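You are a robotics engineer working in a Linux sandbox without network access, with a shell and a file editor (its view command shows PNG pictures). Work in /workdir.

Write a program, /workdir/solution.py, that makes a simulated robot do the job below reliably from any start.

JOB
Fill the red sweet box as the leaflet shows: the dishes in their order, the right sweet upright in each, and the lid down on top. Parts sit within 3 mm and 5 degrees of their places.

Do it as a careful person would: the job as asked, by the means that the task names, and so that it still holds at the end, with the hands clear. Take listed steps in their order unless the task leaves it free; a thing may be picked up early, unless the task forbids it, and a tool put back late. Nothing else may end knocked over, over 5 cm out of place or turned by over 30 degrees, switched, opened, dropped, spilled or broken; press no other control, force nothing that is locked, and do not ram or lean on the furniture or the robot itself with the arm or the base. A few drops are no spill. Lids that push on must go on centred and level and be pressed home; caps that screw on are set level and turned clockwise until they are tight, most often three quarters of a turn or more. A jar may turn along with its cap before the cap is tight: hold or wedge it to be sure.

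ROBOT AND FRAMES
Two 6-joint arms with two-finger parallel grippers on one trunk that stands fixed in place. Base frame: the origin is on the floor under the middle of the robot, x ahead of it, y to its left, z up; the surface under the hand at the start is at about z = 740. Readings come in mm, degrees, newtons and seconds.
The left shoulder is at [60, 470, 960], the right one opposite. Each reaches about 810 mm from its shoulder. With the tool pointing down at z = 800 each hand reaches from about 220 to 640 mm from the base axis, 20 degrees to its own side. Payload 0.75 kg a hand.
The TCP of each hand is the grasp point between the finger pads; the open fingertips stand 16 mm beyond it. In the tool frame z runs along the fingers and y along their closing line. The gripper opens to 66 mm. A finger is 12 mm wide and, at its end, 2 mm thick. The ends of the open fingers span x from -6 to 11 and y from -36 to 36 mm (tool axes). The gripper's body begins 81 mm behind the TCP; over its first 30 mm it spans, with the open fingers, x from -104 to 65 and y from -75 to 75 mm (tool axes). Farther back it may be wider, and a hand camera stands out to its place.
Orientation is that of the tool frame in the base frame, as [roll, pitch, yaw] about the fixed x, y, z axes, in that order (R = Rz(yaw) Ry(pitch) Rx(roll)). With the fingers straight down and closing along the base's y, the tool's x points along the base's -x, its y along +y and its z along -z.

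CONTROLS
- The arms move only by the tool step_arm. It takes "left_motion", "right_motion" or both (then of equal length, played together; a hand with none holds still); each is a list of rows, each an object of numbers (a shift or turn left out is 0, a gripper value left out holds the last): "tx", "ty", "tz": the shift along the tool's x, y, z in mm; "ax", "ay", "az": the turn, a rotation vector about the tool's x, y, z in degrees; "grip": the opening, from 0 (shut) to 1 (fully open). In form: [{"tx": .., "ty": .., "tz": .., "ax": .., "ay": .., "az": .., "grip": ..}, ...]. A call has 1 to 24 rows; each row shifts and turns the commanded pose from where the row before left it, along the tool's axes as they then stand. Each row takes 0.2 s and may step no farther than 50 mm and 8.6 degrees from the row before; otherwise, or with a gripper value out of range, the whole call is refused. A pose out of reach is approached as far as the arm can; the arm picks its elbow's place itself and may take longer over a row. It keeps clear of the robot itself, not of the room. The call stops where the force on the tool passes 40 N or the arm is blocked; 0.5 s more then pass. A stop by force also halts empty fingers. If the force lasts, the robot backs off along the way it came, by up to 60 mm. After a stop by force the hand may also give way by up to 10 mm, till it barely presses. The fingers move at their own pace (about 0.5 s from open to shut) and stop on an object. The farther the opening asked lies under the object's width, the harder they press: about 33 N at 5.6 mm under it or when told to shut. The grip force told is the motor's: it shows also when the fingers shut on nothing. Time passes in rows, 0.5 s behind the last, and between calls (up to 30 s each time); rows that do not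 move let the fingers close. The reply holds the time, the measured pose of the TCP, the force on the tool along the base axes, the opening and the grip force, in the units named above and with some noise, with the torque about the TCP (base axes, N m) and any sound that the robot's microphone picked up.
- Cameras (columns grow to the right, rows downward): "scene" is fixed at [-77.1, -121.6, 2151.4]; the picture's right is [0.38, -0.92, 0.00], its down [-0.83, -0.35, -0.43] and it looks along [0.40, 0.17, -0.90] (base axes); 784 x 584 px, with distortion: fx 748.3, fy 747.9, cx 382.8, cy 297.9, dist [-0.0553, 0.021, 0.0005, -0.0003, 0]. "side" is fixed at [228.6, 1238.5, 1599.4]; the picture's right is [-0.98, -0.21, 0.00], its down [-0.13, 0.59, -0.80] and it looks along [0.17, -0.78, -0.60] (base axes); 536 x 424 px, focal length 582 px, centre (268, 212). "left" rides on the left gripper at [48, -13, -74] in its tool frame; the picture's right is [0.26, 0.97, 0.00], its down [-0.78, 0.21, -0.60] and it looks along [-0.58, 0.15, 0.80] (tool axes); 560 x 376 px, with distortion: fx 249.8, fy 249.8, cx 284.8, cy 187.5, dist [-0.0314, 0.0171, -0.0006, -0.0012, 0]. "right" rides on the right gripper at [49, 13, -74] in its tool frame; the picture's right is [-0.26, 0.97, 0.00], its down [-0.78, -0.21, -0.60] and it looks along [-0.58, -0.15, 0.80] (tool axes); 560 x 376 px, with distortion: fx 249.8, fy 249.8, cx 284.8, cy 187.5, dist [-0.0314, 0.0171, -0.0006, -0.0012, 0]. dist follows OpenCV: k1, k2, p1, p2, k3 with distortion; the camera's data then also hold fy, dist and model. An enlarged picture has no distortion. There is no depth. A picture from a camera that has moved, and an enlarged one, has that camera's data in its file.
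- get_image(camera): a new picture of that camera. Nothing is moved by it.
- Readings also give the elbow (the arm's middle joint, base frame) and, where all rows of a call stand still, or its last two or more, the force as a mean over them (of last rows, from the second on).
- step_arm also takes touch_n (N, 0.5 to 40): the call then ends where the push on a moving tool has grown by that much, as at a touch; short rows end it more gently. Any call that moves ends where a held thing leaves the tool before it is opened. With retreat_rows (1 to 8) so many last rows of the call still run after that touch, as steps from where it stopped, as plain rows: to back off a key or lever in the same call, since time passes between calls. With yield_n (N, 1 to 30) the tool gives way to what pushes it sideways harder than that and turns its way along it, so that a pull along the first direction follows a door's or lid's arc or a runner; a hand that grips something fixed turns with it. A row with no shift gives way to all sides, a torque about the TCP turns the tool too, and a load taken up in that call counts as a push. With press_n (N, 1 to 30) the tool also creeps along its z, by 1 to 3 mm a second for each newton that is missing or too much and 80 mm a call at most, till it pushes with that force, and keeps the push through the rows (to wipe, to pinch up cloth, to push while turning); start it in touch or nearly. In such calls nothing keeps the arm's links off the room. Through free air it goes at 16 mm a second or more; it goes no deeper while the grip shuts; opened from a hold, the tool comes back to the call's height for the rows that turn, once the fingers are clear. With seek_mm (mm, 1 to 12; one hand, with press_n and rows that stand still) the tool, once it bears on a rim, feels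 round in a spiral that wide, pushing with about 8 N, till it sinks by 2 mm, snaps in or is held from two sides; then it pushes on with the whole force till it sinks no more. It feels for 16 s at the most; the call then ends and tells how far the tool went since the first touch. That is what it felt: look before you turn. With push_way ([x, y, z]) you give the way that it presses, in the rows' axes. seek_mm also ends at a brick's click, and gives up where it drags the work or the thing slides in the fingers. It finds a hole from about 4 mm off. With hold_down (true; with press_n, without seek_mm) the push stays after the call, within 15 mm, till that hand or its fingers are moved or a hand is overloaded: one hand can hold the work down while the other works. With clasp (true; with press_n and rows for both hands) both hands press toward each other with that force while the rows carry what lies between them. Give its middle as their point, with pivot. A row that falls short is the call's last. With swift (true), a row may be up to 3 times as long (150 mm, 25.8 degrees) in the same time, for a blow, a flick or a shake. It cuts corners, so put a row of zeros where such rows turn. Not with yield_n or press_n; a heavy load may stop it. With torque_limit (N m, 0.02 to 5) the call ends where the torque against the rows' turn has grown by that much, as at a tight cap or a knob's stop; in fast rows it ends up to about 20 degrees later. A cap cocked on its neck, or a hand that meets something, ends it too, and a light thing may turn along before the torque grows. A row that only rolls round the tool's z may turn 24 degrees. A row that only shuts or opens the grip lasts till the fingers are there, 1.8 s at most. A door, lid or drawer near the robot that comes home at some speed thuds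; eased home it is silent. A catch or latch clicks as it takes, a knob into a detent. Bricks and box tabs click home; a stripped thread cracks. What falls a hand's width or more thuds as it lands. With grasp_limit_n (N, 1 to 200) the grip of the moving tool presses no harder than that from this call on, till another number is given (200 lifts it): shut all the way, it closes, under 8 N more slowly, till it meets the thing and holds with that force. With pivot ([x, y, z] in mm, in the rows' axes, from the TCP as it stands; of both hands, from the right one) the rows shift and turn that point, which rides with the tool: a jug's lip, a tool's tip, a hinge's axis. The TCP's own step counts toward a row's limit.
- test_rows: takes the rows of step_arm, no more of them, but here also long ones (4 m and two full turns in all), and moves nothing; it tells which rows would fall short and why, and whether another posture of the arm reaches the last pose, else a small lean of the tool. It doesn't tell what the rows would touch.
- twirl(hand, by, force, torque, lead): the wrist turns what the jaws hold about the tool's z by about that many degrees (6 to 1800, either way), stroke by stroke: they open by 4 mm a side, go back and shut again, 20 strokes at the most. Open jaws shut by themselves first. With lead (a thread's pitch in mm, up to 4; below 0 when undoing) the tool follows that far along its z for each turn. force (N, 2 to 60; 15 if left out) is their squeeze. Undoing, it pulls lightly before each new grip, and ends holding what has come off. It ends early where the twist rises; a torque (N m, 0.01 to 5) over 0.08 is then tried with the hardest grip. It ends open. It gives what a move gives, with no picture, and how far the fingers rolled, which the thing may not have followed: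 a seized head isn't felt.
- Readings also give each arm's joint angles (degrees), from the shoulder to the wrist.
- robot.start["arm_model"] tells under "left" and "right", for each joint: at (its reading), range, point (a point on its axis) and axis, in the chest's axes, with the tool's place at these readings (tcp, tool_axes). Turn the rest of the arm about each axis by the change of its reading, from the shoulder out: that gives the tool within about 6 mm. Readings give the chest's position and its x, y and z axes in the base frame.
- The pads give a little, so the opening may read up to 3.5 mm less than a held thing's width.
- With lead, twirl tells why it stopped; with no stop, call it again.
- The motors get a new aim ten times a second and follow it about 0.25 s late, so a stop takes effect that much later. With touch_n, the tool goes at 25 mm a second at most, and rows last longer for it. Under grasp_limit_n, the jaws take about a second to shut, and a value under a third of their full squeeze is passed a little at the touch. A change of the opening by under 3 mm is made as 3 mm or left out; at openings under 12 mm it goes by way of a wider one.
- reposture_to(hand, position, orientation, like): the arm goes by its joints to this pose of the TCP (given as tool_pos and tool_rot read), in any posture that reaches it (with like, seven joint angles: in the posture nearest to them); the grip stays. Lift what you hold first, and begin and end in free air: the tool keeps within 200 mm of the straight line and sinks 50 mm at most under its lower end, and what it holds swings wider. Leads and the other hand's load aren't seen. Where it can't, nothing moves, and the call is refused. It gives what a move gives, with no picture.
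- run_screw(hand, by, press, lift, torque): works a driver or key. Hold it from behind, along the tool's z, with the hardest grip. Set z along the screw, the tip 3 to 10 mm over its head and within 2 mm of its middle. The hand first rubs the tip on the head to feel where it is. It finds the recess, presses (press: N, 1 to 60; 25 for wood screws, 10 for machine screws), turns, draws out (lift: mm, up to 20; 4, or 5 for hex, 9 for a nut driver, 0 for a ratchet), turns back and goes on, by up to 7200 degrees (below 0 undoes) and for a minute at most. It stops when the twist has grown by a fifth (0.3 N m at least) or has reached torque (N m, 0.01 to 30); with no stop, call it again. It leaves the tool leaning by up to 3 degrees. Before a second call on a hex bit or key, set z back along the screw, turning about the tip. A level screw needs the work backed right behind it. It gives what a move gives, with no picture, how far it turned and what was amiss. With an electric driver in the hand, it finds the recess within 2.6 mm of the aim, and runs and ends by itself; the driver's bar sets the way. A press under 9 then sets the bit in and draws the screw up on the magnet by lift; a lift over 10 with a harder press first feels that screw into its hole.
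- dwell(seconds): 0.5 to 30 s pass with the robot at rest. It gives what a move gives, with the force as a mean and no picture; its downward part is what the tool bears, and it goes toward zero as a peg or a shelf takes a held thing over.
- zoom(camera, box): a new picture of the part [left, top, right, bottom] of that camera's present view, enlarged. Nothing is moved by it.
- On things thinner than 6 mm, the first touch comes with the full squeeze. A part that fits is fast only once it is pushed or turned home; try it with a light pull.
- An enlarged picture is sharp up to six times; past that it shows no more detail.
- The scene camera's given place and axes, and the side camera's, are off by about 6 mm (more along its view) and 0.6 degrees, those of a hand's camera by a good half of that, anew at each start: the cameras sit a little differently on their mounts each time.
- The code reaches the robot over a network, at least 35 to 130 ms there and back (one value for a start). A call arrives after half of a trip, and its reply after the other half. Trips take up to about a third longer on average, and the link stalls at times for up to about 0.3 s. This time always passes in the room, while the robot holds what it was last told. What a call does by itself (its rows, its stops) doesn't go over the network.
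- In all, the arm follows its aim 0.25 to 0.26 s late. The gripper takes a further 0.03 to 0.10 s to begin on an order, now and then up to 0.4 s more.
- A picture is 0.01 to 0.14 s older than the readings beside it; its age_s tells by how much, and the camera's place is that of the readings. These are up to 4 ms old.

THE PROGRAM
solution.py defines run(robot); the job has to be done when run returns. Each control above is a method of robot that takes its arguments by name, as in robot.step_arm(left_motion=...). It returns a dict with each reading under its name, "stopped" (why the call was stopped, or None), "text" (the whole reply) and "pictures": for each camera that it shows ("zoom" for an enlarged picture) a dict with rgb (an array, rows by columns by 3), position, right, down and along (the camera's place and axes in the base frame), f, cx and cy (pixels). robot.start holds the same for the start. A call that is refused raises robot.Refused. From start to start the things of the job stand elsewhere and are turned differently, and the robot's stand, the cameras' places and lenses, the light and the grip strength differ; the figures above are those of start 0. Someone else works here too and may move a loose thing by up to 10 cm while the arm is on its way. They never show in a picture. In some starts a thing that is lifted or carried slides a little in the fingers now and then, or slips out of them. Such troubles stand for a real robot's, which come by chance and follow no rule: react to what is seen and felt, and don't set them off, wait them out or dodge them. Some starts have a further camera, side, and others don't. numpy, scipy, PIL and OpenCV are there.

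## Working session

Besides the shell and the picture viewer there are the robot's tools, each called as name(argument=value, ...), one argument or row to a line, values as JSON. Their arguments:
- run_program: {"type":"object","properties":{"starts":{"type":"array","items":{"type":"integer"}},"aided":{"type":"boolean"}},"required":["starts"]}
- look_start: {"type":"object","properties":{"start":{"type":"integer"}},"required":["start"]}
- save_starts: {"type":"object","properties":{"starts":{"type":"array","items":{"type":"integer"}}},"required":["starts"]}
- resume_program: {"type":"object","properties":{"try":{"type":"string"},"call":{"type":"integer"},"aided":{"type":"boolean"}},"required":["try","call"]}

Start 0 reads:
t: 0.0
left_tool_pos: [377.4, 373.4, 1030.6]
left_tool_rot: [179.5, -1.1, -179.9]
left_ft_force: [0.9, 0.2, -0.4]
left_moment: [0.02, -0.03, 0.01]
left_opening: 66.0
left_gripper_force: 0.1
left_joint angles: [17.0, -4.1, 0.0, 100.4, -0.1, 84.9, 17.0]
left_elbow: [96.0, 459.2, 1262.9]
right_tool_pos: [348.1, -47.8, 1007.0]
right_tool_rot: [-178.9, -0.8, -179.5]
right_ft_force: [-1.1, 0.6, -0.6]
right_moment: [0.02, -0.01, 0.03]
right_opening: 66.0
right_gripper_force: 0.1
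right_joint angles: [55.6, 34.2, 0.0, 49.8, 0.1, 97.5, 55.1]
right_elbow: [183.0, -290.1, 1175.0]
chest position: [0.2, 0.0, 960.1]
chest axes: [[1.0, 0.0, 0.0], [0.0, 1.0, 0.0], [0.0, 0.0, 1.0]]
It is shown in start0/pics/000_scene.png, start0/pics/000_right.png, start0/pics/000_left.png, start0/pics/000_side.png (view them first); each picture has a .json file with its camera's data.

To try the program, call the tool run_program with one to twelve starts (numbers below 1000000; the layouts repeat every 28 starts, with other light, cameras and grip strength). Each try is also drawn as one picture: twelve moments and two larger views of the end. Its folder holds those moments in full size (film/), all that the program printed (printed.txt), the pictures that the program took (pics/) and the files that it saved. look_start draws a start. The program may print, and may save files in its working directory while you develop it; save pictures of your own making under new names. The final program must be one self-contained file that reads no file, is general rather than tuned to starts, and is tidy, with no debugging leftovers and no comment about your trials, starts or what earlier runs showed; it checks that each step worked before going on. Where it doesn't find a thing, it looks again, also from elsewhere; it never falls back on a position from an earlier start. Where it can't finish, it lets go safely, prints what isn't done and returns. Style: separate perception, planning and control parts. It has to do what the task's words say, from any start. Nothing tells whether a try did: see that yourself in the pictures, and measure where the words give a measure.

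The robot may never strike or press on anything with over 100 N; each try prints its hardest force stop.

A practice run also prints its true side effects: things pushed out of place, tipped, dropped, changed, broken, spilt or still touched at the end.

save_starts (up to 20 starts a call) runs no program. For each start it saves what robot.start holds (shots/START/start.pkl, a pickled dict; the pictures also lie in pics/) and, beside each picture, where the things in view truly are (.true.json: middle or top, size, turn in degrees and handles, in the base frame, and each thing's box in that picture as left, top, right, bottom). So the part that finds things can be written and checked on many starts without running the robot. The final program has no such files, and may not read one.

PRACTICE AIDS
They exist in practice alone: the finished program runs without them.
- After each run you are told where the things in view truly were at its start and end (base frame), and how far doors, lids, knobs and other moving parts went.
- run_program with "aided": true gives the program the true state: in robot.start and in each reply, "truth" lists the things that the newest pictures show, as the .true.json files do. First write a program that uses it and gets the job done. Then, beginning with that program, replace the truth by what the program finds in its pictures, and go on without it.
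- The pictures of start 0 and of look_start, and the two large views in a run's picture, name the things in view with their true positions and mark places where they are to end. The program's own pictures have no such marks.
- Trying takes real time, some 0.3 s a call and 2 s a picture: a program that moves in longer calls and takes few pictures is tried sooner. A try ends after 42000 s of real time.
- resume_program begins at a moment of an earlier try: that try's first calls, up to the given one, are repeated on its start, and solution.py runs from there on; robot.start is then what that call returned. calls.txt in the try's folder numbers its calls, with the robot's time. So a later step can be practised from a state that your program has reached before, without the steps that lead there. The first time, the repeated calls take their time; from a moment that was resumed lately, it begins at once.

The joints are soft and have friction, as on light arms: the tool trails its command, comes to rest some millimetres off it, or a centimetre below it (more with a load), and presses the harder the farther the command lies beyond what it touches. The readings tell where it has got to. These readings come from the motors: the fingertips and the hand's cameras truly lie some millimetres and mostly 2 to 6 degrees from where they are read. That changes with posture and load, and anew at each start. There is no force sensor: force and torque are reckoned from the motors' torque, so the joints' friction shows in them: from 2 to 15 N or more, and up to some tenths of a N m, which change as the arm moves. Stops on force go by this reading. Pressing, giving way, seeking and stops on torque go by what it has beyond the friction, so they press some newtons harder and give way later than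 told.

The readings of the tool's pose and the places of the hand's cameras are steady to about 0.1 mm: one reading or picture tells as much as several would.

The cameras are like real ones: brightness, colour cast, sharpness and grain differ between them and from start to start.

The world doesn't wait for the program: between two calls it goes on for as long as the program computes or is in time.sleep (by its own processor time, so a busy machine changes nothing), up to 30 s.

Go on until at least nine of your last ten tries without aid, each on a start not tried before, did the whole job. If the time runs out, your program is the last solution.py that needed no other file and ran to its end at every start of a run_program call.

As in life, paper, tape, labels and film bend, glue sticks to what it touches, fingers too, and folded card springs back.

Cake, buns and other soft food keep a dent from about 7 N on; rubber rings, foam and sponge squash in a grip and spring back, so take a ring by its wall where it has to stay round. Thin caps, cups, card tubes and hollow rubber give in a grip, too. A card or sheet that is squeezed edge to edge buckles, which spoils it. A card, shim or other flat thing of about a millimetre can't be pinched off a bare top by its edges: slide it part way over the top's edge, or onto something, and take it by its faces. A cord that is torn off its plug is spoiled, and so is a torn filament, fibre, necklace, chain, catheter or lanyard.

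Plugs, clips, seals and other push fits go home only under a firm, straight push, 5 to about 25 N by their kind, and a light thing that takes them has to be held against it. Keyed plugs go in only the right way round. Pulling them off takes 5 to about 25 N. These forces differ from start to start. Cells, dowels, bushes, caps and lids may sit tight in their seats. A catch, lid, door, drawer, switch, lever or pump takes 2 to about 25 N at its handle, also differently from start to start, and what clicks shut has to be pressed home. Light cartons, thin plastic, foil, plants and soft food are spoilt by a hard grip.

```bash
cd /workdir; ls -laR . | head -50; for f in start0/pics/*.json; do echo $f; cat $f; echo; done; nproc; free -g; python3 -c "import cv2, scipy, numpy; print(cv2.__version__, scipy.__version__, numpy.__version__)"
```

```text
.:
total 16
drwxr-xr-x  4 agent agent 4096 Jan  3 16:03 .
drwxr-xr-x 22 root  root  4096 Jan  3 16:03 ..
drwxr-xr-x  2 agent agent 4096 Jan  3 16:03 pics
drwxr-xr-x  3 agent agent 4096 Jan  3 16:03 start0

./pics:
total 8
drwxr-xr-x 2 agent agent 4096 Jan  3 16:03 .
drwxr-xr-x 4 agent agent 4096 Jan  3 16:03 ..

./start0:
total 12
drwxr-xr-x 3 agent agent 4096 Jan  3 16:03 .
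drwxr-xr-x 4 agent agent 4096 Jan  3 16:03 ..
drwxr-xr-x 2 agent agent 4096 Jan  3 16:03 pics

./start0/pics:
total 1552
drwxr-xr-x 2 agent agent   4096 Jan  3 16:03 .
drwxr-xr-x 3 agent agent   4096 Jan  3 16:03 ..
-rw-r--r-- 1 agent agent    274 Jan  1  1970 000_left.json
-rw-r--r-- 1 agent agent 304995 Jan  1  1970 000_left.png
-rw-r--r-- 1 agent agent    278 Jan  1  1970 000_right.json
-rw-r--r-- 1 agent agent 287064 Jan  1  1970 000_right.png
-rw-r--r-- 1 agent agent    273 Jan  1  1970 000_scene.json
-rw-r--r-- 1 agent agent 585263 Jan  1  1970 000_scene.png
-rw-r--r-- 1 agent agent    196 Jan  1  1970 000_side.json
-rw-r--r-- 1 agent agent 379327 Jan  1  1970 000_side.png
start0/pics/000_left.json
{"position": [329.2, 359.9, 1105.9], "right": [-0.258, 0.9661, 0.013], "down": [0.7876, 0.2026, 0.5819], "along": [0.5596, 0.1603, -0.8131], "f": 249.8, "cx": 284.8, "cy": 187.5, "fy": 249.8, "dist": [-0.0314, 0.0171, -0.0006, -0.0012, 0], "model": "radial", "age_s": 0.027}
start0/pics/000_right.json
{"position": [301.4, -34.2, 1080.2], "right": [0.2462, 0.9689, -0.0224], "down": [0.7871, -0.1864, 0.5881], "along": [0.5656, -0.1625, -0.8085], "f": 249.8, "cx": 284.8, "cy": 187.5, "fy": 249.8, "dist": [-0.0314, 0.0171, -0.0006, -0.0012, 0], "model": "radial", "age_s": 0.044}
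start0/pics/000_scene.json
{"position": [-77.1, -121.6, 2151.4], "right": [0.3835, -0.9235, 0.0], "down": [-0.8324, -0.3457, -0.433], "along": [0.3999, 0.1661, -0.9014], "f": 748.3, "cx": 382.8, "cy": 297.9, "fy": 747.9, "dist": [-0.0553, 0.021, 0.0005, -0.0003, 0], "model": "radial", "age_s": 0.03}
start0/pics/000_side.json
{"position": [228.6, 1238.5, 1599.4], "right": [-0.9777, -0.2099, 0.0], "down": [-0.1262, 0.588, -0.799], "along": [0.1677, -0.7812, -0.6013], "f": 582.5, "cx": 268.0, "cy": 212.0, "age_s": 0.046}
2
               total        used        free      shared  buff/cache   available
Mem:               3           0           3           0           0           3
Swap:              0           0           0
4.12.0 1.16.1 2.3.5
```

View /workdir/start0/pics/000_scene.png

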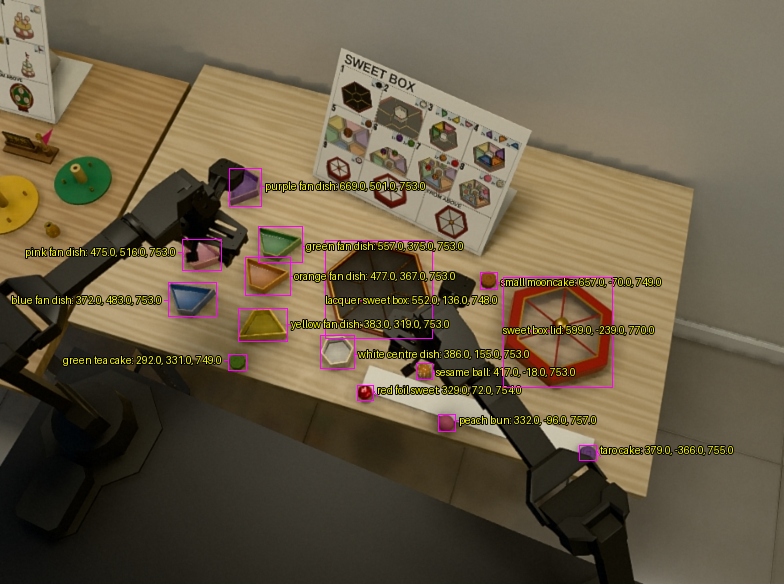

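View /workdir/start0/pics/000_right.png

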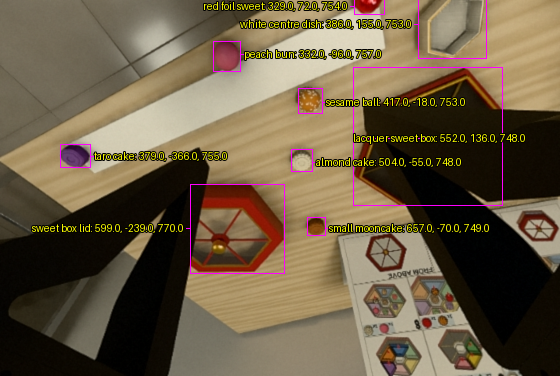

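View /workdir/start0/pics/000_left.png

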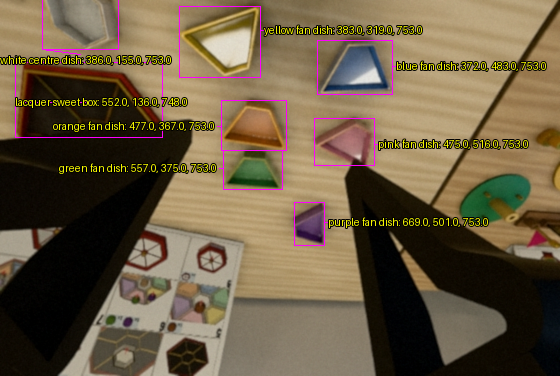

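View /workdir/start0/pics/000_side.png

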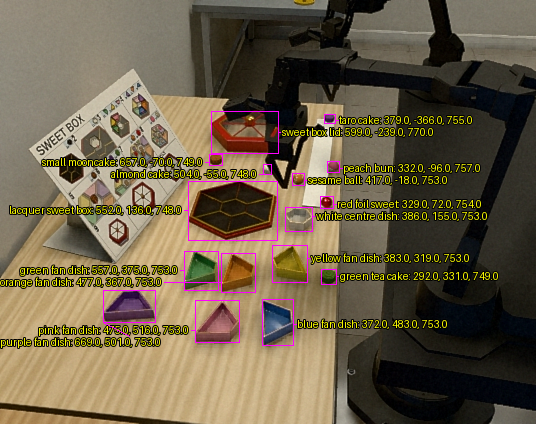

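save_starts(
  starts=[0,1,2,3,4,5,6,7,8,9,10,11,12,13,14,15,16,17,18,19],
)

```text
shots/0: start.pkl, pics/000_scene.true.json, pics/000_right.true.json, pics/000_left.true.json, pics/000_side.true.json
shots/1: start.pkl, pics/000_scene.true.json, pics/000_right.true.json, pics/000_left.true.json, pics/000_side.true.json
shots/2: start.pkl, pics/000_scene.true.json, pics/000_right.true.json, pics/000_left.true.json, pics/000_side.true.json
shots/3: start.pkl, pics/000_scene.true.json, pics/000_right.true.json, pics/000_left.true.json, pics/000_side.true.json
shots/4: start.pkl, pics/000_scene.true.json, pics/000_right.true.json, pics/000_left.true.json, pics/000_side.true.json
shots/5: start.pkl, pics/000_scene.true.json, pics/000_right.true.json, pics/000_left.true.json, pics/000_side.true.json
shots/6: start.pkl, pics/000_scene.true.json, pics/000_right.true.json, pics/000_left.true.json, pics/000_side.true.json
shots/7: start.pkl, pics/000_scene.true.json, pics/000_right.true.json, pics/000_left.true.json, pics/000_side.true.json
shots/8: start.pkl, pics/000_scene.true.json, pics/000_right.true.json, pics/000_left.true.json, pics/000_side.true.json
shots/9: start.pkl, pics/000_scene.true.json, pics/000_right.true.json, pics/000_left.true.json, pics/000_side.true.json
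shots/10: start.pkl, pics/000_scene.true.json, pics/000_right.true.json, pics/000_left.true.json, pics/000_side.true.json
shots/11: start.pkl, pics/000_scene.true.json, pics/000_right.true.json, pics/000_left.true.json, pics/000_side.true.json
shots/12: start.pkl, pics/000_scene.true.json, pics/000_right.true.json, pics/000_left.true.json, pics/000_side.true.json
shots/13: start.pkl, pics/000_scene.true.json, pics/000_right.true.json, pics/000_left.true.json, pics/000_side.true.json
shots/14: start.pkl, pics/000_scene.true.json, pics/000_right.true.json, pics/000_left.true.json, pics/000_side.true.json
shots/15: start.pkl, pics/000_scene.true.json, pics/000_right.true.json, pics/000_left.true.json, pics/000_side.true.json
shots/16: start.pkl, pics/000_scene.true.json, pics/000_right.true.json, pics/000_left.true.json, pics/000_side.true.json
shots/17: start.pkl, pics/000_scene.true.json, pics/000_right.true.json, pics/000_left.true.json, pics/000_side.true.json
shots/18: start.pkl, pics/000_scene.true.json, pics/000_right.true.json, pics/000_left.true.json, pics/000_side.true.json
shots/19: start.pkl, pics/000_scene.true.json, pics/000_right.true.json, pics/000_left.true.json, pics/000_side.true.json
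```

```bash
cd /workdir; cat > solution.py <<'EOF'
import numpy as np
from PIL import Image
def run(robot):
    s = robot.start
    print({k:(v if k!='pictures' else list(v)) for k,v in s.items()})
    print([m for m in dir(robot) if not m.startswith('__')])
    for i,(cam,box) in enumerate([('scene',[300,40,540,260]),('scene',[320,50,440,160]),('scene',[410,90,530,200]),('scene',[310,130,430,230]),('scene',[400,160,510,255]),('scene',[310,220,450,380]),('scene',[490,260,630,400]),('scene',[160,220,310,380])]):
        r = robot.zoom(camera=cam, box=box)
        p = r['pictures']['zoom']
        print(p['rgb'].shape, {k:v for k,v in p.items() if k!='rgb'}, r['text'], r.keys())
        Image.fromarray(p['rgb']).save(f'z{i}.png')
EOF
```

```text
(no output)
```

run_program(
  starts=[0],
  aided=true,
)

```text
start 0: the program ran to its end; ended at 3 s after 8 calls; force stops 0; side effects: none; picture: runs/002_start0/film.png
truly, at the start (base frame, mm): lacquer sweet box middle [552.0, 136.0, 748.0], turned -84.0 degrees; white centre dish middle [386.0, 155.0, 753.0], turned -59.0 degrees; pink fan dish middle [475.0, 516.0, 753.0], turned -106.0 degrees; yellow fan dish middle [383.0, 319.0, 753.0], turned 118.0 degrees; green fan dish middle [557.0, 375.0, 753.0], turned -84.0 degrees; blue fan dish middle [372.0, 483.0, 753.0], turned -75.0 degrees; orange fan dish middle [477.0, 367.0, 753.0], turned -88.0 degrees; purple fan dish middle [669.0, 501.0, 753.0], turned 17.0 degrees; small mooncake middle [657.0, -70.0, 749.0], turned 71.0 degrees; green tea cake middle [292.0, 331.0, 749.0], turned -47.0 degrees; taro cake middle [379.0, -366.0, 755.0], turned 97.0 degrees; red foil sweet middle [329.0, 72.0, 754.0], turned -114.0 degrees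; sesame ball middle [417.0, -18.0, 753.0], turned -68.0 degrees; almond cake middle [504.0, -55.0, 748.0], turned -47.0 degrees; peach bun middle [332.0, -96.0, 757.0], turned 156.0 degrees; sweet box lid middle [599.0, -239.0, 770.0], turned 10.0 degrees
truly, at the end (base frame, mm): lacquer sweet box middle [552.0, 136.0, 748.0], turned -84.0 degrees; white centre dish middle [386.0, 155.0, 753.0], turned -59.0 degrees; pink fan dish middle [475.0, 516.0, 753.0], turned -106.0 degrees; yellow fan dish middle [383.0, 319.0, 753.0], turned 118.0 degrees; green fan dish middle [557.0, 375.0, 753.0], turned -84.0 degrees; blue fan dish middle [372.0, 483.0, 753.0], turned -75.0 degrees; orange fan dish middle [477.0, 367.0, 753.0], turned -88.0 degrees; purple fan dish middle [669.0, 501.0, 753.0], turned 17.0 degrees; small mooncake middle [657.0, -70.0, 749.0], turned 71.0 degrees; green tea cake middle [292.0, 331.0, 749.0], turned -47.0 degrees; taro cake middle [379.0, -366.0, 755.0], turned 97.0 degrees; red foil sweet middle [329.0, 72.0, 754.0], turned -114.0 degrees; sesame ball middle [417.0, -18.0, 753.0], turned -68.0 degrees; almond cake middle [504.0, -55.0, 748.0], turned -47.0 degrees; peach bun middle [332.0, -96.0, 757.0], turned 156.0 degrees; sweet box lid middle [599.0, -239.0, 770.0], turned 10.0 degrees
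cx and cy of its own dict_keys(['stopped', 'text', '5.25 times; it has an f, cx and cy of its own', 'truth', 'pictures'])
(585, 784, 3) {'position': array([ -77.1, -121.6, 2151.4]), 'right': array([ 0.3835, -0.9235,  0.    ]), 'down': array([-0.8324, -0.3457, -0.433 ]), 'along': array([ 0.3999,  0.1661, -0.9014]), 'f': 3929.8, 'cx': -68.8, 'cy': 1099.8, 'age_s': 0.023} 5.25 times; it has an f, cx and cy of its own dict_keys(['stopped', 'text', '5.25 times; it has an f, cx and cy of its own', 'truth', 'pictures'])
(585, 784, 3) {'position': array([ -77.1, -121.6, 2151.4]), 'right': array([ 0.3835, -0.9235,  0.    ]), 'down': array([-0.8324, -0.3457, -0.433 ]), 'along': array([ 0.3999,  0.1661, -0.9014]), 'f': 4349.2, 'cx': 466.6, 'cy': 979.8, 'age_s': 0.018} 5.81 times; it has an f, cx and cy of its own dict_keys(['stopped', 'text', '5.81 times; it has an f, cx and cy of its own', 'truth', 'pictures'])
(585, 784, 3) {'position': array([ -77.1, -121.6, 2151.4]), 'right': array([ 0.3835, -0.9235,  0.    ]), 'down': array([-0.8324, -0.3457, -0.433 ]), 'along': array([ 0.3999,  0.1661, -0.9014]), 'f': 4580.1, 'cx': -51.3, 'cy': 847.6, 'age_s': 0.032} 6.12 times; it has an f, cx and cy of its own dict_keys(['stopped', 'text', '6.12 times; it has an f, cx and cy of its own', 'truth', 'pictures'])
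(585, 784, 3) {'position': array([ -77.1, -121.6, 2151.4]), 'right': array([ 0.3835, -0.9235,  0.    ]), 'down': array([-0.8324, -0.3457, -0.433 ]), 'along': array([ 0.3999,  0.1661, -0.9014]), 'f': 2731.1, 'cx': 402.1, 'cy': 284.7, 'age_s': 0.044} 3.65 times; it has an f, cx and cy of its own dict_keys(['stopped', 'text', '3.65 times; it has an f, cx and cy of its own', 'truth', 'pictures'])
(585, 784, 3) {'position': array([ -77.1, -121.6, 2151.4]), 'right': array([ 0.3835, -0.9235,  0.    ]), 'down': array([-0.8324, -0.3457, -0.433 ]), 'along': array([ 0.3999,  0.1661, -0.9014]), 'f': 3102.8, 'cx': -346.8, 'cy': 158.4, 'age_s': 0.025} 4.15 times; it has an f, cx and cy of its own dict_keys(['stopped', 'text', '4.15 times; it has an f, cx and cy of its own', 'truth', 'pictures'])
(585, 784, 3) {'position': array([ -77.1, -121.6, 2151.4]), 'right': array([ 0.3835, -0.9235,  0.    ]), 'down': array([-0.8324, -0.3457, -0.433 ]), 'along': array([ 0.3999,  0.1661, -0.9014]), 'f': 2719.7, 'cx': 931.2, 'cy': 284.7, 'age_s': 0.016} 3.63 times; it has an f, cx and cy of its own dict_keys(['stopped', 'text', '3.63 times; it has an f, cx and cy of its own', 'truth', 'pictures'])
```

```bash
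cd /workdir; ls -R runs | head -60; cat runs/002_start0/printed.txt | head -c 7000; echo; cat runs/002_start0/calls.txt; cat shots/0/pics/000_scene.true.json
```

```text
runs:
002_start0

runs/002_start0:
calls.txt
film
film.png
pics
printed.txt
solution.py
z0.png
z1.png
z2.png
z3.png
z4.png
z5.png
z6.png
z7.png

runs/002_start0/film:
00_0s.png
01_0s.png
02_0s.png
03_0s.png
04_0s.png
05_0s.png
06_3s.png
07_3s.png
08_3s.png
09_3s.png
10_3s.png
11_3s.png

runs/002_start0/pics:
000_left.json
000_left.png
000_right.json
000_right.png
000_scene.json
000_scene.png
000_side.json
000_side.png
001_zoom.json
001_zoom.png
002_zoom.json
002_zoom.png
003_zoom.json
003_zoom.png
004_zoom.json
004_zoom.png
005_zoom.json
005_zoom.png
006_zoom.json
006_zoom.png
007_zoom.json
007_zoom.png
008_zoom.json
008_zoom.png
{'stopped': None, 'text': 't: 0.0\nleft_tool_pos: [377.4, 373.4, 1030.6]\nleft_tool_rot: [179.5, -1.1, -179.9]\nleft_ft_force: [0.9, 0.2, -0.4]\nleft_moment: [0.02, -0.03, 0.01]\nleft_opening: 66.0\nleft_gripper_force: 0.1\nleft_joint angles: [17.0, -4.1, 0.0, 100.4, -0.1, 84.9, 17.0]\nleft_elbow: [96.0, 459.2, 1262.9]\nright_tool_pos: [348.1, -47.8, 1007.0]\nright_tool_rot: [-178.9, -0.8, -179.5]\nright_ft_force: [-1.1, 0.6, -0.6]\nright_moment: [0.02, -0.01, 0.03]\nright_opening: 66.0\nright_gripper_force: 0.1\nright_joint angles: [55.6, 34.2, 0.0, 49.8, 0.1, 97.5, 55.1]\nright_elbow: [183.0, -290.1, 1175.0]\nchest position: [0.2, 0.0, 960.1]\nchest axes: [[1.0, 0.0, 0.0], [0.0, 1.0, 0.0], [0.0, 0.0, 1.0]]', 't': 0.0, 'left_tool_pos': [377.4, 373.4, 1030.6], 'left_tool_rot': [179.5, -1.1, -179.9], 'left_ft_force': [0.9, 0.2, -0.4], 'left_moment': [0.02, -0.03, 0.01], 'left_opening': 66.0, 'left_gripper_force': 0.1, 'left_joint angles': [17.0, -4.1, 0.0, 100.4, -0.1, 84.9, 17.0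], 'left_elbow': [96.0, 459.2, 1262.9], 'right_tool_pos': [348.1, -47.8, 1007.0], 'right_tool_rot': [-178.9, -0.8, -179.5], 'right_ft_force': [-1.1, 0.6, -0.6], 'right_moment': [0.02, -0.01, 0.03], 'right_opening': 66.0, 'right_gripper_force': 0.1, 'right_joint angles': [55.6, 34.2, 0.0, 49.8, 0.1, 97.5, 55.1], 'right_elbow': [183.0, -290.1, 1175.0], 'chest position': [0.2, 0.0, 960.1], 'chest axes': [[1.0, 0.0, 0.0], [0.0, 1.0, 0.0], [0.0, 0.0, 1.0]], 'truth': [{'name': 'lacquer sweet box', 'centre': [552.0, 136.0, 748.0], 'size': [233.0, 202.0, 16.0], 'yaw': -84.0, 'tilt': 0, 'foot_top_z': [740.0, 756.0]}, {'name': 'white centre dish', 'centre': [386.0, 155.0, 753.0], 'size': [66.0, 57.0, 26.0], 'yaw': -59.0, 'tilt': 0, 'foot_top_z': [740.0, 766.0]}, {'name': 'pink fan dish', 'centre': [475.0, 516.0, 753.0], 'size': [100.0, 58.0, 26.0], 'yaw': -106.0, 'tilt': 0, 'foot_top_z': [740.0, 766.0]}, {'name': 'yellow fan dish', 'centre': [383.0, 319.0, 753.0], 'size': [100.0, 58.0, 26.0], 'yaw': 118.0, 'tilt': 0, 'foot_top_z': [740.0, 766.0]}, {'name': 'green fan dish', 'centre': [557.0, 375.0, 753.0], 'size': [100.0, 58.0, 26.0], 'yaw': -84.0, 'tilt': 0, 'foot_top_z': [740.0, 766.0]}, {'name': 'blue fan dish', 'centre': [372.0, 483.0, 753.0], 'size': [100.0, 58.0, 26.0], 'yaw': -75.0, 'tilt': 0, 'foot_top_z': [740.0, 766.0]}, {'name': 'orange fan dish', 'centre': [477.0, 367.0, 753.0], 'size': [100.0, 58.0, 26.0], 'yaw': -88.0, 'tilt': 0, 'foot_top_z': [740.0, 766.0]}, {'name': 'purple fan dish', 'centre': [669.0, 501.0, 753.0], 'size': [100.0, 58.0, 26.0], 'yaw': 17.0, 'tilt': 0, 'foot_top_z': [740.0, 766.0]}, {'name': 'small mooncake', 'centre': [657.0, -70.0, 749.0], 'size': [34.0, 34.0, 19.0], 'yaw': 71.0, 'tilt': 0, 'foot_top_z': [740.0, 759.0]}, {'name': 'green tea cake',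 'centre': [292.0, 331.0, 749.0], 'size': [32.0, 32.0, 18.0], 'yaw': -47.0, 'tilt': 0, 'foot_top_z': [740.0, 758.0]}, {'name': 'taro cake', 'centre': [379.0, -366.0, 755.0], 'size': [32.0, 32.0, 18.0], 'yaw': 97.0, 'tilt': 0, 'foot_top_z': [746.0, 764.0]}, {'name': 'red foil sweet', 'centre': [329.0, 72.0, 754.0], 'size': [30.0, 30.0, 20.0], 'yaw': -114.0, 'tilt': 25, 'foot_top_z': [737.0, 772.0]}, {'name': 'sesame ball', 'centre': [417.0, -18.0, 753.0], 'size': [30.0, 30.0, 26.0], 'yaw': -68.0, 'tilt': 0, 'foot_top_z': [740.0, 766.0]}, {'name': 'almond cake', 'centre': [504.0, -55.0, 748.0], 'size': [32.0, 32.0, 17.0], 'yaw': -47.0, 'tilt': 0, 'foot_top_z': [740.0, 757.0]}, {'name': 'peach bun', 'centre': [332.0, -96.0, 757.0], 'size': [32.0, 32.0, 28.0], 'yaw': 156.0, 'tilt': 18, 'foot_top_z': [737.0, 776.0]}, {'name': 'sweet box lid', 'centre': [599.0, -239.0, 770.0], 'size': [233.0, 202.0, 61.0], 'yaw': 10.0, 'tilt': 0, 'foot_top_z': [740.0, 801.0]}], 'pictures': ['scene', 'right', 'left', 'side'], 'arm_model': {'left': {'at': [16.98, -4.1, 0.0, 100.45, -0.09, 84.91, 16.99], 'range': [[-175.0, 175.0], [-104.0, 70.0], [0.0, 0.0], [2.0, 178.0], [-175.0, 175.0], [-105.0, 126.0], [-175.0, 175.0]], 'point': [[60.0, 470.0, -48.0], [60.0, 470.0, 0.0], [60.0, 470.0, 0.0], [96.3, 458.9, 303.5], [286.4, 400.9, 281.4], [381.5, 371.9, 270.3], [379.3, 372.7, 165.6]], 'axis': [[0.0, 0.0, -1.0], [0.292, 0.9564, 0.0], [0.0, 0.0, 0.0], [0.292, 0.9564, 0.0], [-0.9506, 0.2902, 0.1106], [0.2921, 0.9564, 0.0015], [0.0206, -0.0079, 0.9998]], 'slides': [False, False, False, False, False, False, False], 'tcp': [377.4, 373.4, 70.6], 'tool_axes': [[-0.9998, -0.001, 0.0198], [-0.0008, 1.0, 0.0079], [-0.0198, 0.0079, -0.9998]]}, 'right': {'at': [55.65, 34.16, 0.0, 49.76, 0.11, 97.49, 55.14], 'range':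 [[-175.0, 175.0], [-104.0, 70.0], [0.0, 0.0], [2.0, 178.0], [-175.0, 175.0], [-105.0, 126.0], [-175.0, 175.0]], 'point': [[60.0, -470.0, -48.1], [60.0, -470.0, 0.0], [60.0, -470.0, 0.0], [182.8, -290.3, 214.8], [295.1, -126.1, 236.0], [351.2, -44.0, 246.6], [349.6, -46.0, 141.9]], 'axis': [[0.0, 0.0, 1.0], [-0.8256, 0.5643, 0.0], [0.0, 0.0, 0.0], [-0.8256, 0.5643, 0.0], [0.5611, 0.8209, 0.1059], [-0.8257, 0.5641, 0.0019], [-0.0155, -0.0193, -0.9997]], 'slides': [False, False, False, False, False, False, False], 'tcp': [348.2, -47.8, 46.9], 'tool_axes': [[-0.9999, -0.0081, 0.0148], [-0.0084, 0.9998, -0.0192], [-0.0147, -0.0193, -0.9997]]}}}
['Refused', '_answer', '_n', 'start']
(585, 784, 3) {'position': array([ -77.1, -121.6, 2151.4]), 'right': array([ 0.3835, -0.9235,  0.    ]), 'down': array([-0.8324, -0.3457, -0.433 ]), 'along': array([ 0.3999,  0.1661, -0.9014]), 'f': 1967.1, 'cx': 292.9, 'cy': 684.5, 'age_s': 0.031} 2.63 times; it has an f, cx and cy of its own dict_keys(['stopped', 'text', '2.63 times; it has an f, cx and cy of its own', 'truth', 'pictures'])
(585, 784, 3) {'position': array([ -77.1, -121.6, 2151.4]), 'right': array([ 0.3835, -0.9235,  0.    ]), 'down': array([-0.8324, -0.3457, -0.433 ]), 'along': array([ 0.3999,  0.1661, -0.9014]), 'f': 3926.8, 'cx': 406.5, 'cy': 1310.1, 'age_s': 0.042} 5.25 times; it has an f, cx and cy of its own dict_keys(['stopped', 'text', '5.25 times; it has an f, cx and cy of its own', 'truth', 'pictures'])
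(585, 784, 3) {'position': array([ -77.1, -121.6, 2151.4]), 'right': array([ 0.3835, -0.9235,  0.    ]), 'down': array([-0.8324, -0.3457, -0.433 ]), 'along': array([ 0.3999,  0.1661, -0.9014]), 'f': 3929.8, 'cx': -68.8, 'cy': 1099.8, 'age_s': 0.023} 5.25 times; it has an f, cx and cy of its own dict_keys(['stopped', 'text', '5.25 times; it has an f, cx and cy of its own', 'truth', 'pictures'])
(585, 784, 3) {'position': array([ -77.1, -121.6, 2151.4]), 'right': array([ 0.3835, -0.9235,  0.    ]), 'down': array([-0.8324, -0.3457, -0.433 ]), 'along': array([ 0.3999,  0.1661, -0.9014]), 'f': 4349.2, 'cx': 466.6, 'cy': 979.8, 'age_s': 0.018} 5.81 times; it has an f, cx and cy of its own dict_keys(['stopped', 'text', '5.81 times; it has an f, cx and cy of its own', 'truth', 'pictures'])
(585, 784, 3) {'position': array([ -77.1, -121.6, 2151.4]), 'right': array([ 0.3835, -0.9235,  0.    ]), 'down': array([-0.8
1 0.1 s zoom
2 0.5 s zoom
3 0.9 s zoom
4 1.2 s zoom
5 1.6 s zoom
6 2.0 s zoom
7 2.4 s zoom
8 2.8 s zoom
{"time_s": 0.0, "things": [{"name": "lacquer sweet box", "centre": [552.0, 136.0, 748.0], "size": [233.0, 202.0, 16.0], "yaw": -84.0, "tilt": 0, "foot_top_z": [740.0, 756.0], "box": [325, 240, 432, 338]}, {"name": "white centre dish", "centre": [386.0, 155.0, 753.0], "size": [66.0, 57.0, 26.0], "yaw": -59.0, "tilt": 0, "foot_top_z": [740.0, 766.0], "box": [320, 335, 354, 368]}, {"name": "pink fan dish", "centre": [475.0, 516.0, 753.0], "size": [100.0, 58.0, 26.0], "yaw": -106.0, "tilt": 0, "foot_top_z": [740.0, 766.0], "box": [182, 239, 221, 270]}, {"name": "yellow fan dish", "centre": [383.0, 319.0, 753.0], "size": [100.0, 58.0, 26.0], "yaw": 118.0, "tilt": 0, "foot_top_z": [740.0, 766.0], "box": [238, 308, 287, 341]}, {"name": "green fan dish", "centre": [557.0, 375.0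, 753.0], "size": [100.0, 58.0, 26.0], "yaw": -84.0, "tilt": 0, "foot_top_z": [740.0, 766.0], "box": [258, 226, 302, 262]}, {"name": "blue fan dish", "centre": [372.0, 483.0, 753.0], "size": [100.0, 58.0, 26.0], "yaw": -75.0, "tilt": 0, "foot_top_z": [740.0, 766.0], "box": [168, 282, 216, 316]}, {"name": "orange fan dish", "centre": [477.0, 367.0, 753.0], "size": [100.0, 58.0, 26.0], "yaw": -88.0, "tilt": 0, "foot_top_z": [740.0, 766.0], "box": [245, 257, 290, 295]}, {"name": "purple fan dish", "centre": [669.0, 501.0, 753.0], "size": [100.0, 58.0, 26.0], "yaw": 17.0, "tilt": 0, "foot_top_z": [740.0, 766.0], "box": [229, 168, 261, 206]}, {"name": "small mooncake", "centre": [657.0, -70.0, 749.0], "size": [34.0, 34.0, 19.0], "yaw": 71.0, "tilt": 0, "foot_top_z": [740.0, 759.0], "box": [480, 272, 497, 289]}, {"name": "green tea cake", "centre": [292.0, 331.0, 749.0], "size": [32.0, 32.0, 18.0], "yaw": -47.0, "tilt": 0, "foot_top_z": [740.0, 758.0], "box": [228, 354, 246, 370]}, {"name": "taro cake", "centre": [379.0, -366.0, 755.0], "size": [32.0, 32.0, 18.0], "yaw": 97.0, "tilt": 0, "foot_top_z": [746.0, 764.0], "box": [579, 445, 596, 460]}, {"name": "red foil sweet", "centre": [329.0, 72.0, 754.0], "size": [30.0, 30.0, 20.0], "yaw": -114.0, "tilt": 25, "foot_top_z": [737.0, 772.0], "box": [357, 385, 373, 400]}, {"name": "sesame ball", "centre": [417.0, -18.0, 753.0], "size": [30.0, 30.0, 26.0], "yaw": -68.0, "tilt": 0, "foot_top_z": [740.0, 766.0], "box": [416, 363, 432, 379]}, {"name": "almond cake", "centre": [504.0, -55.0, 748.0], "size": [32.0, 32.0, 17.0], "yaw": -47.0, "tilt": 0, "foot_top_z": [740.0, 757.0]}, {"name": "peach bun", "centre": [332.0, -96.0, 757.0], "size": [32.0, 32.0, 28.0], "yaw": 156.0, "tilt": 18, "foot_top_z": [737.0, 776.0], "box": [438, 414,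 455, 431]}, {"name": "sweet box lid", "centre": [599.0, -239.0, 770.0], "size": [233.0, 202.0, 61.0], "yaw": 10.0, "tilt": 0, "foot_top_z": [740.0, 801.0], "box": [503, 277, 612, 387]}]}
```

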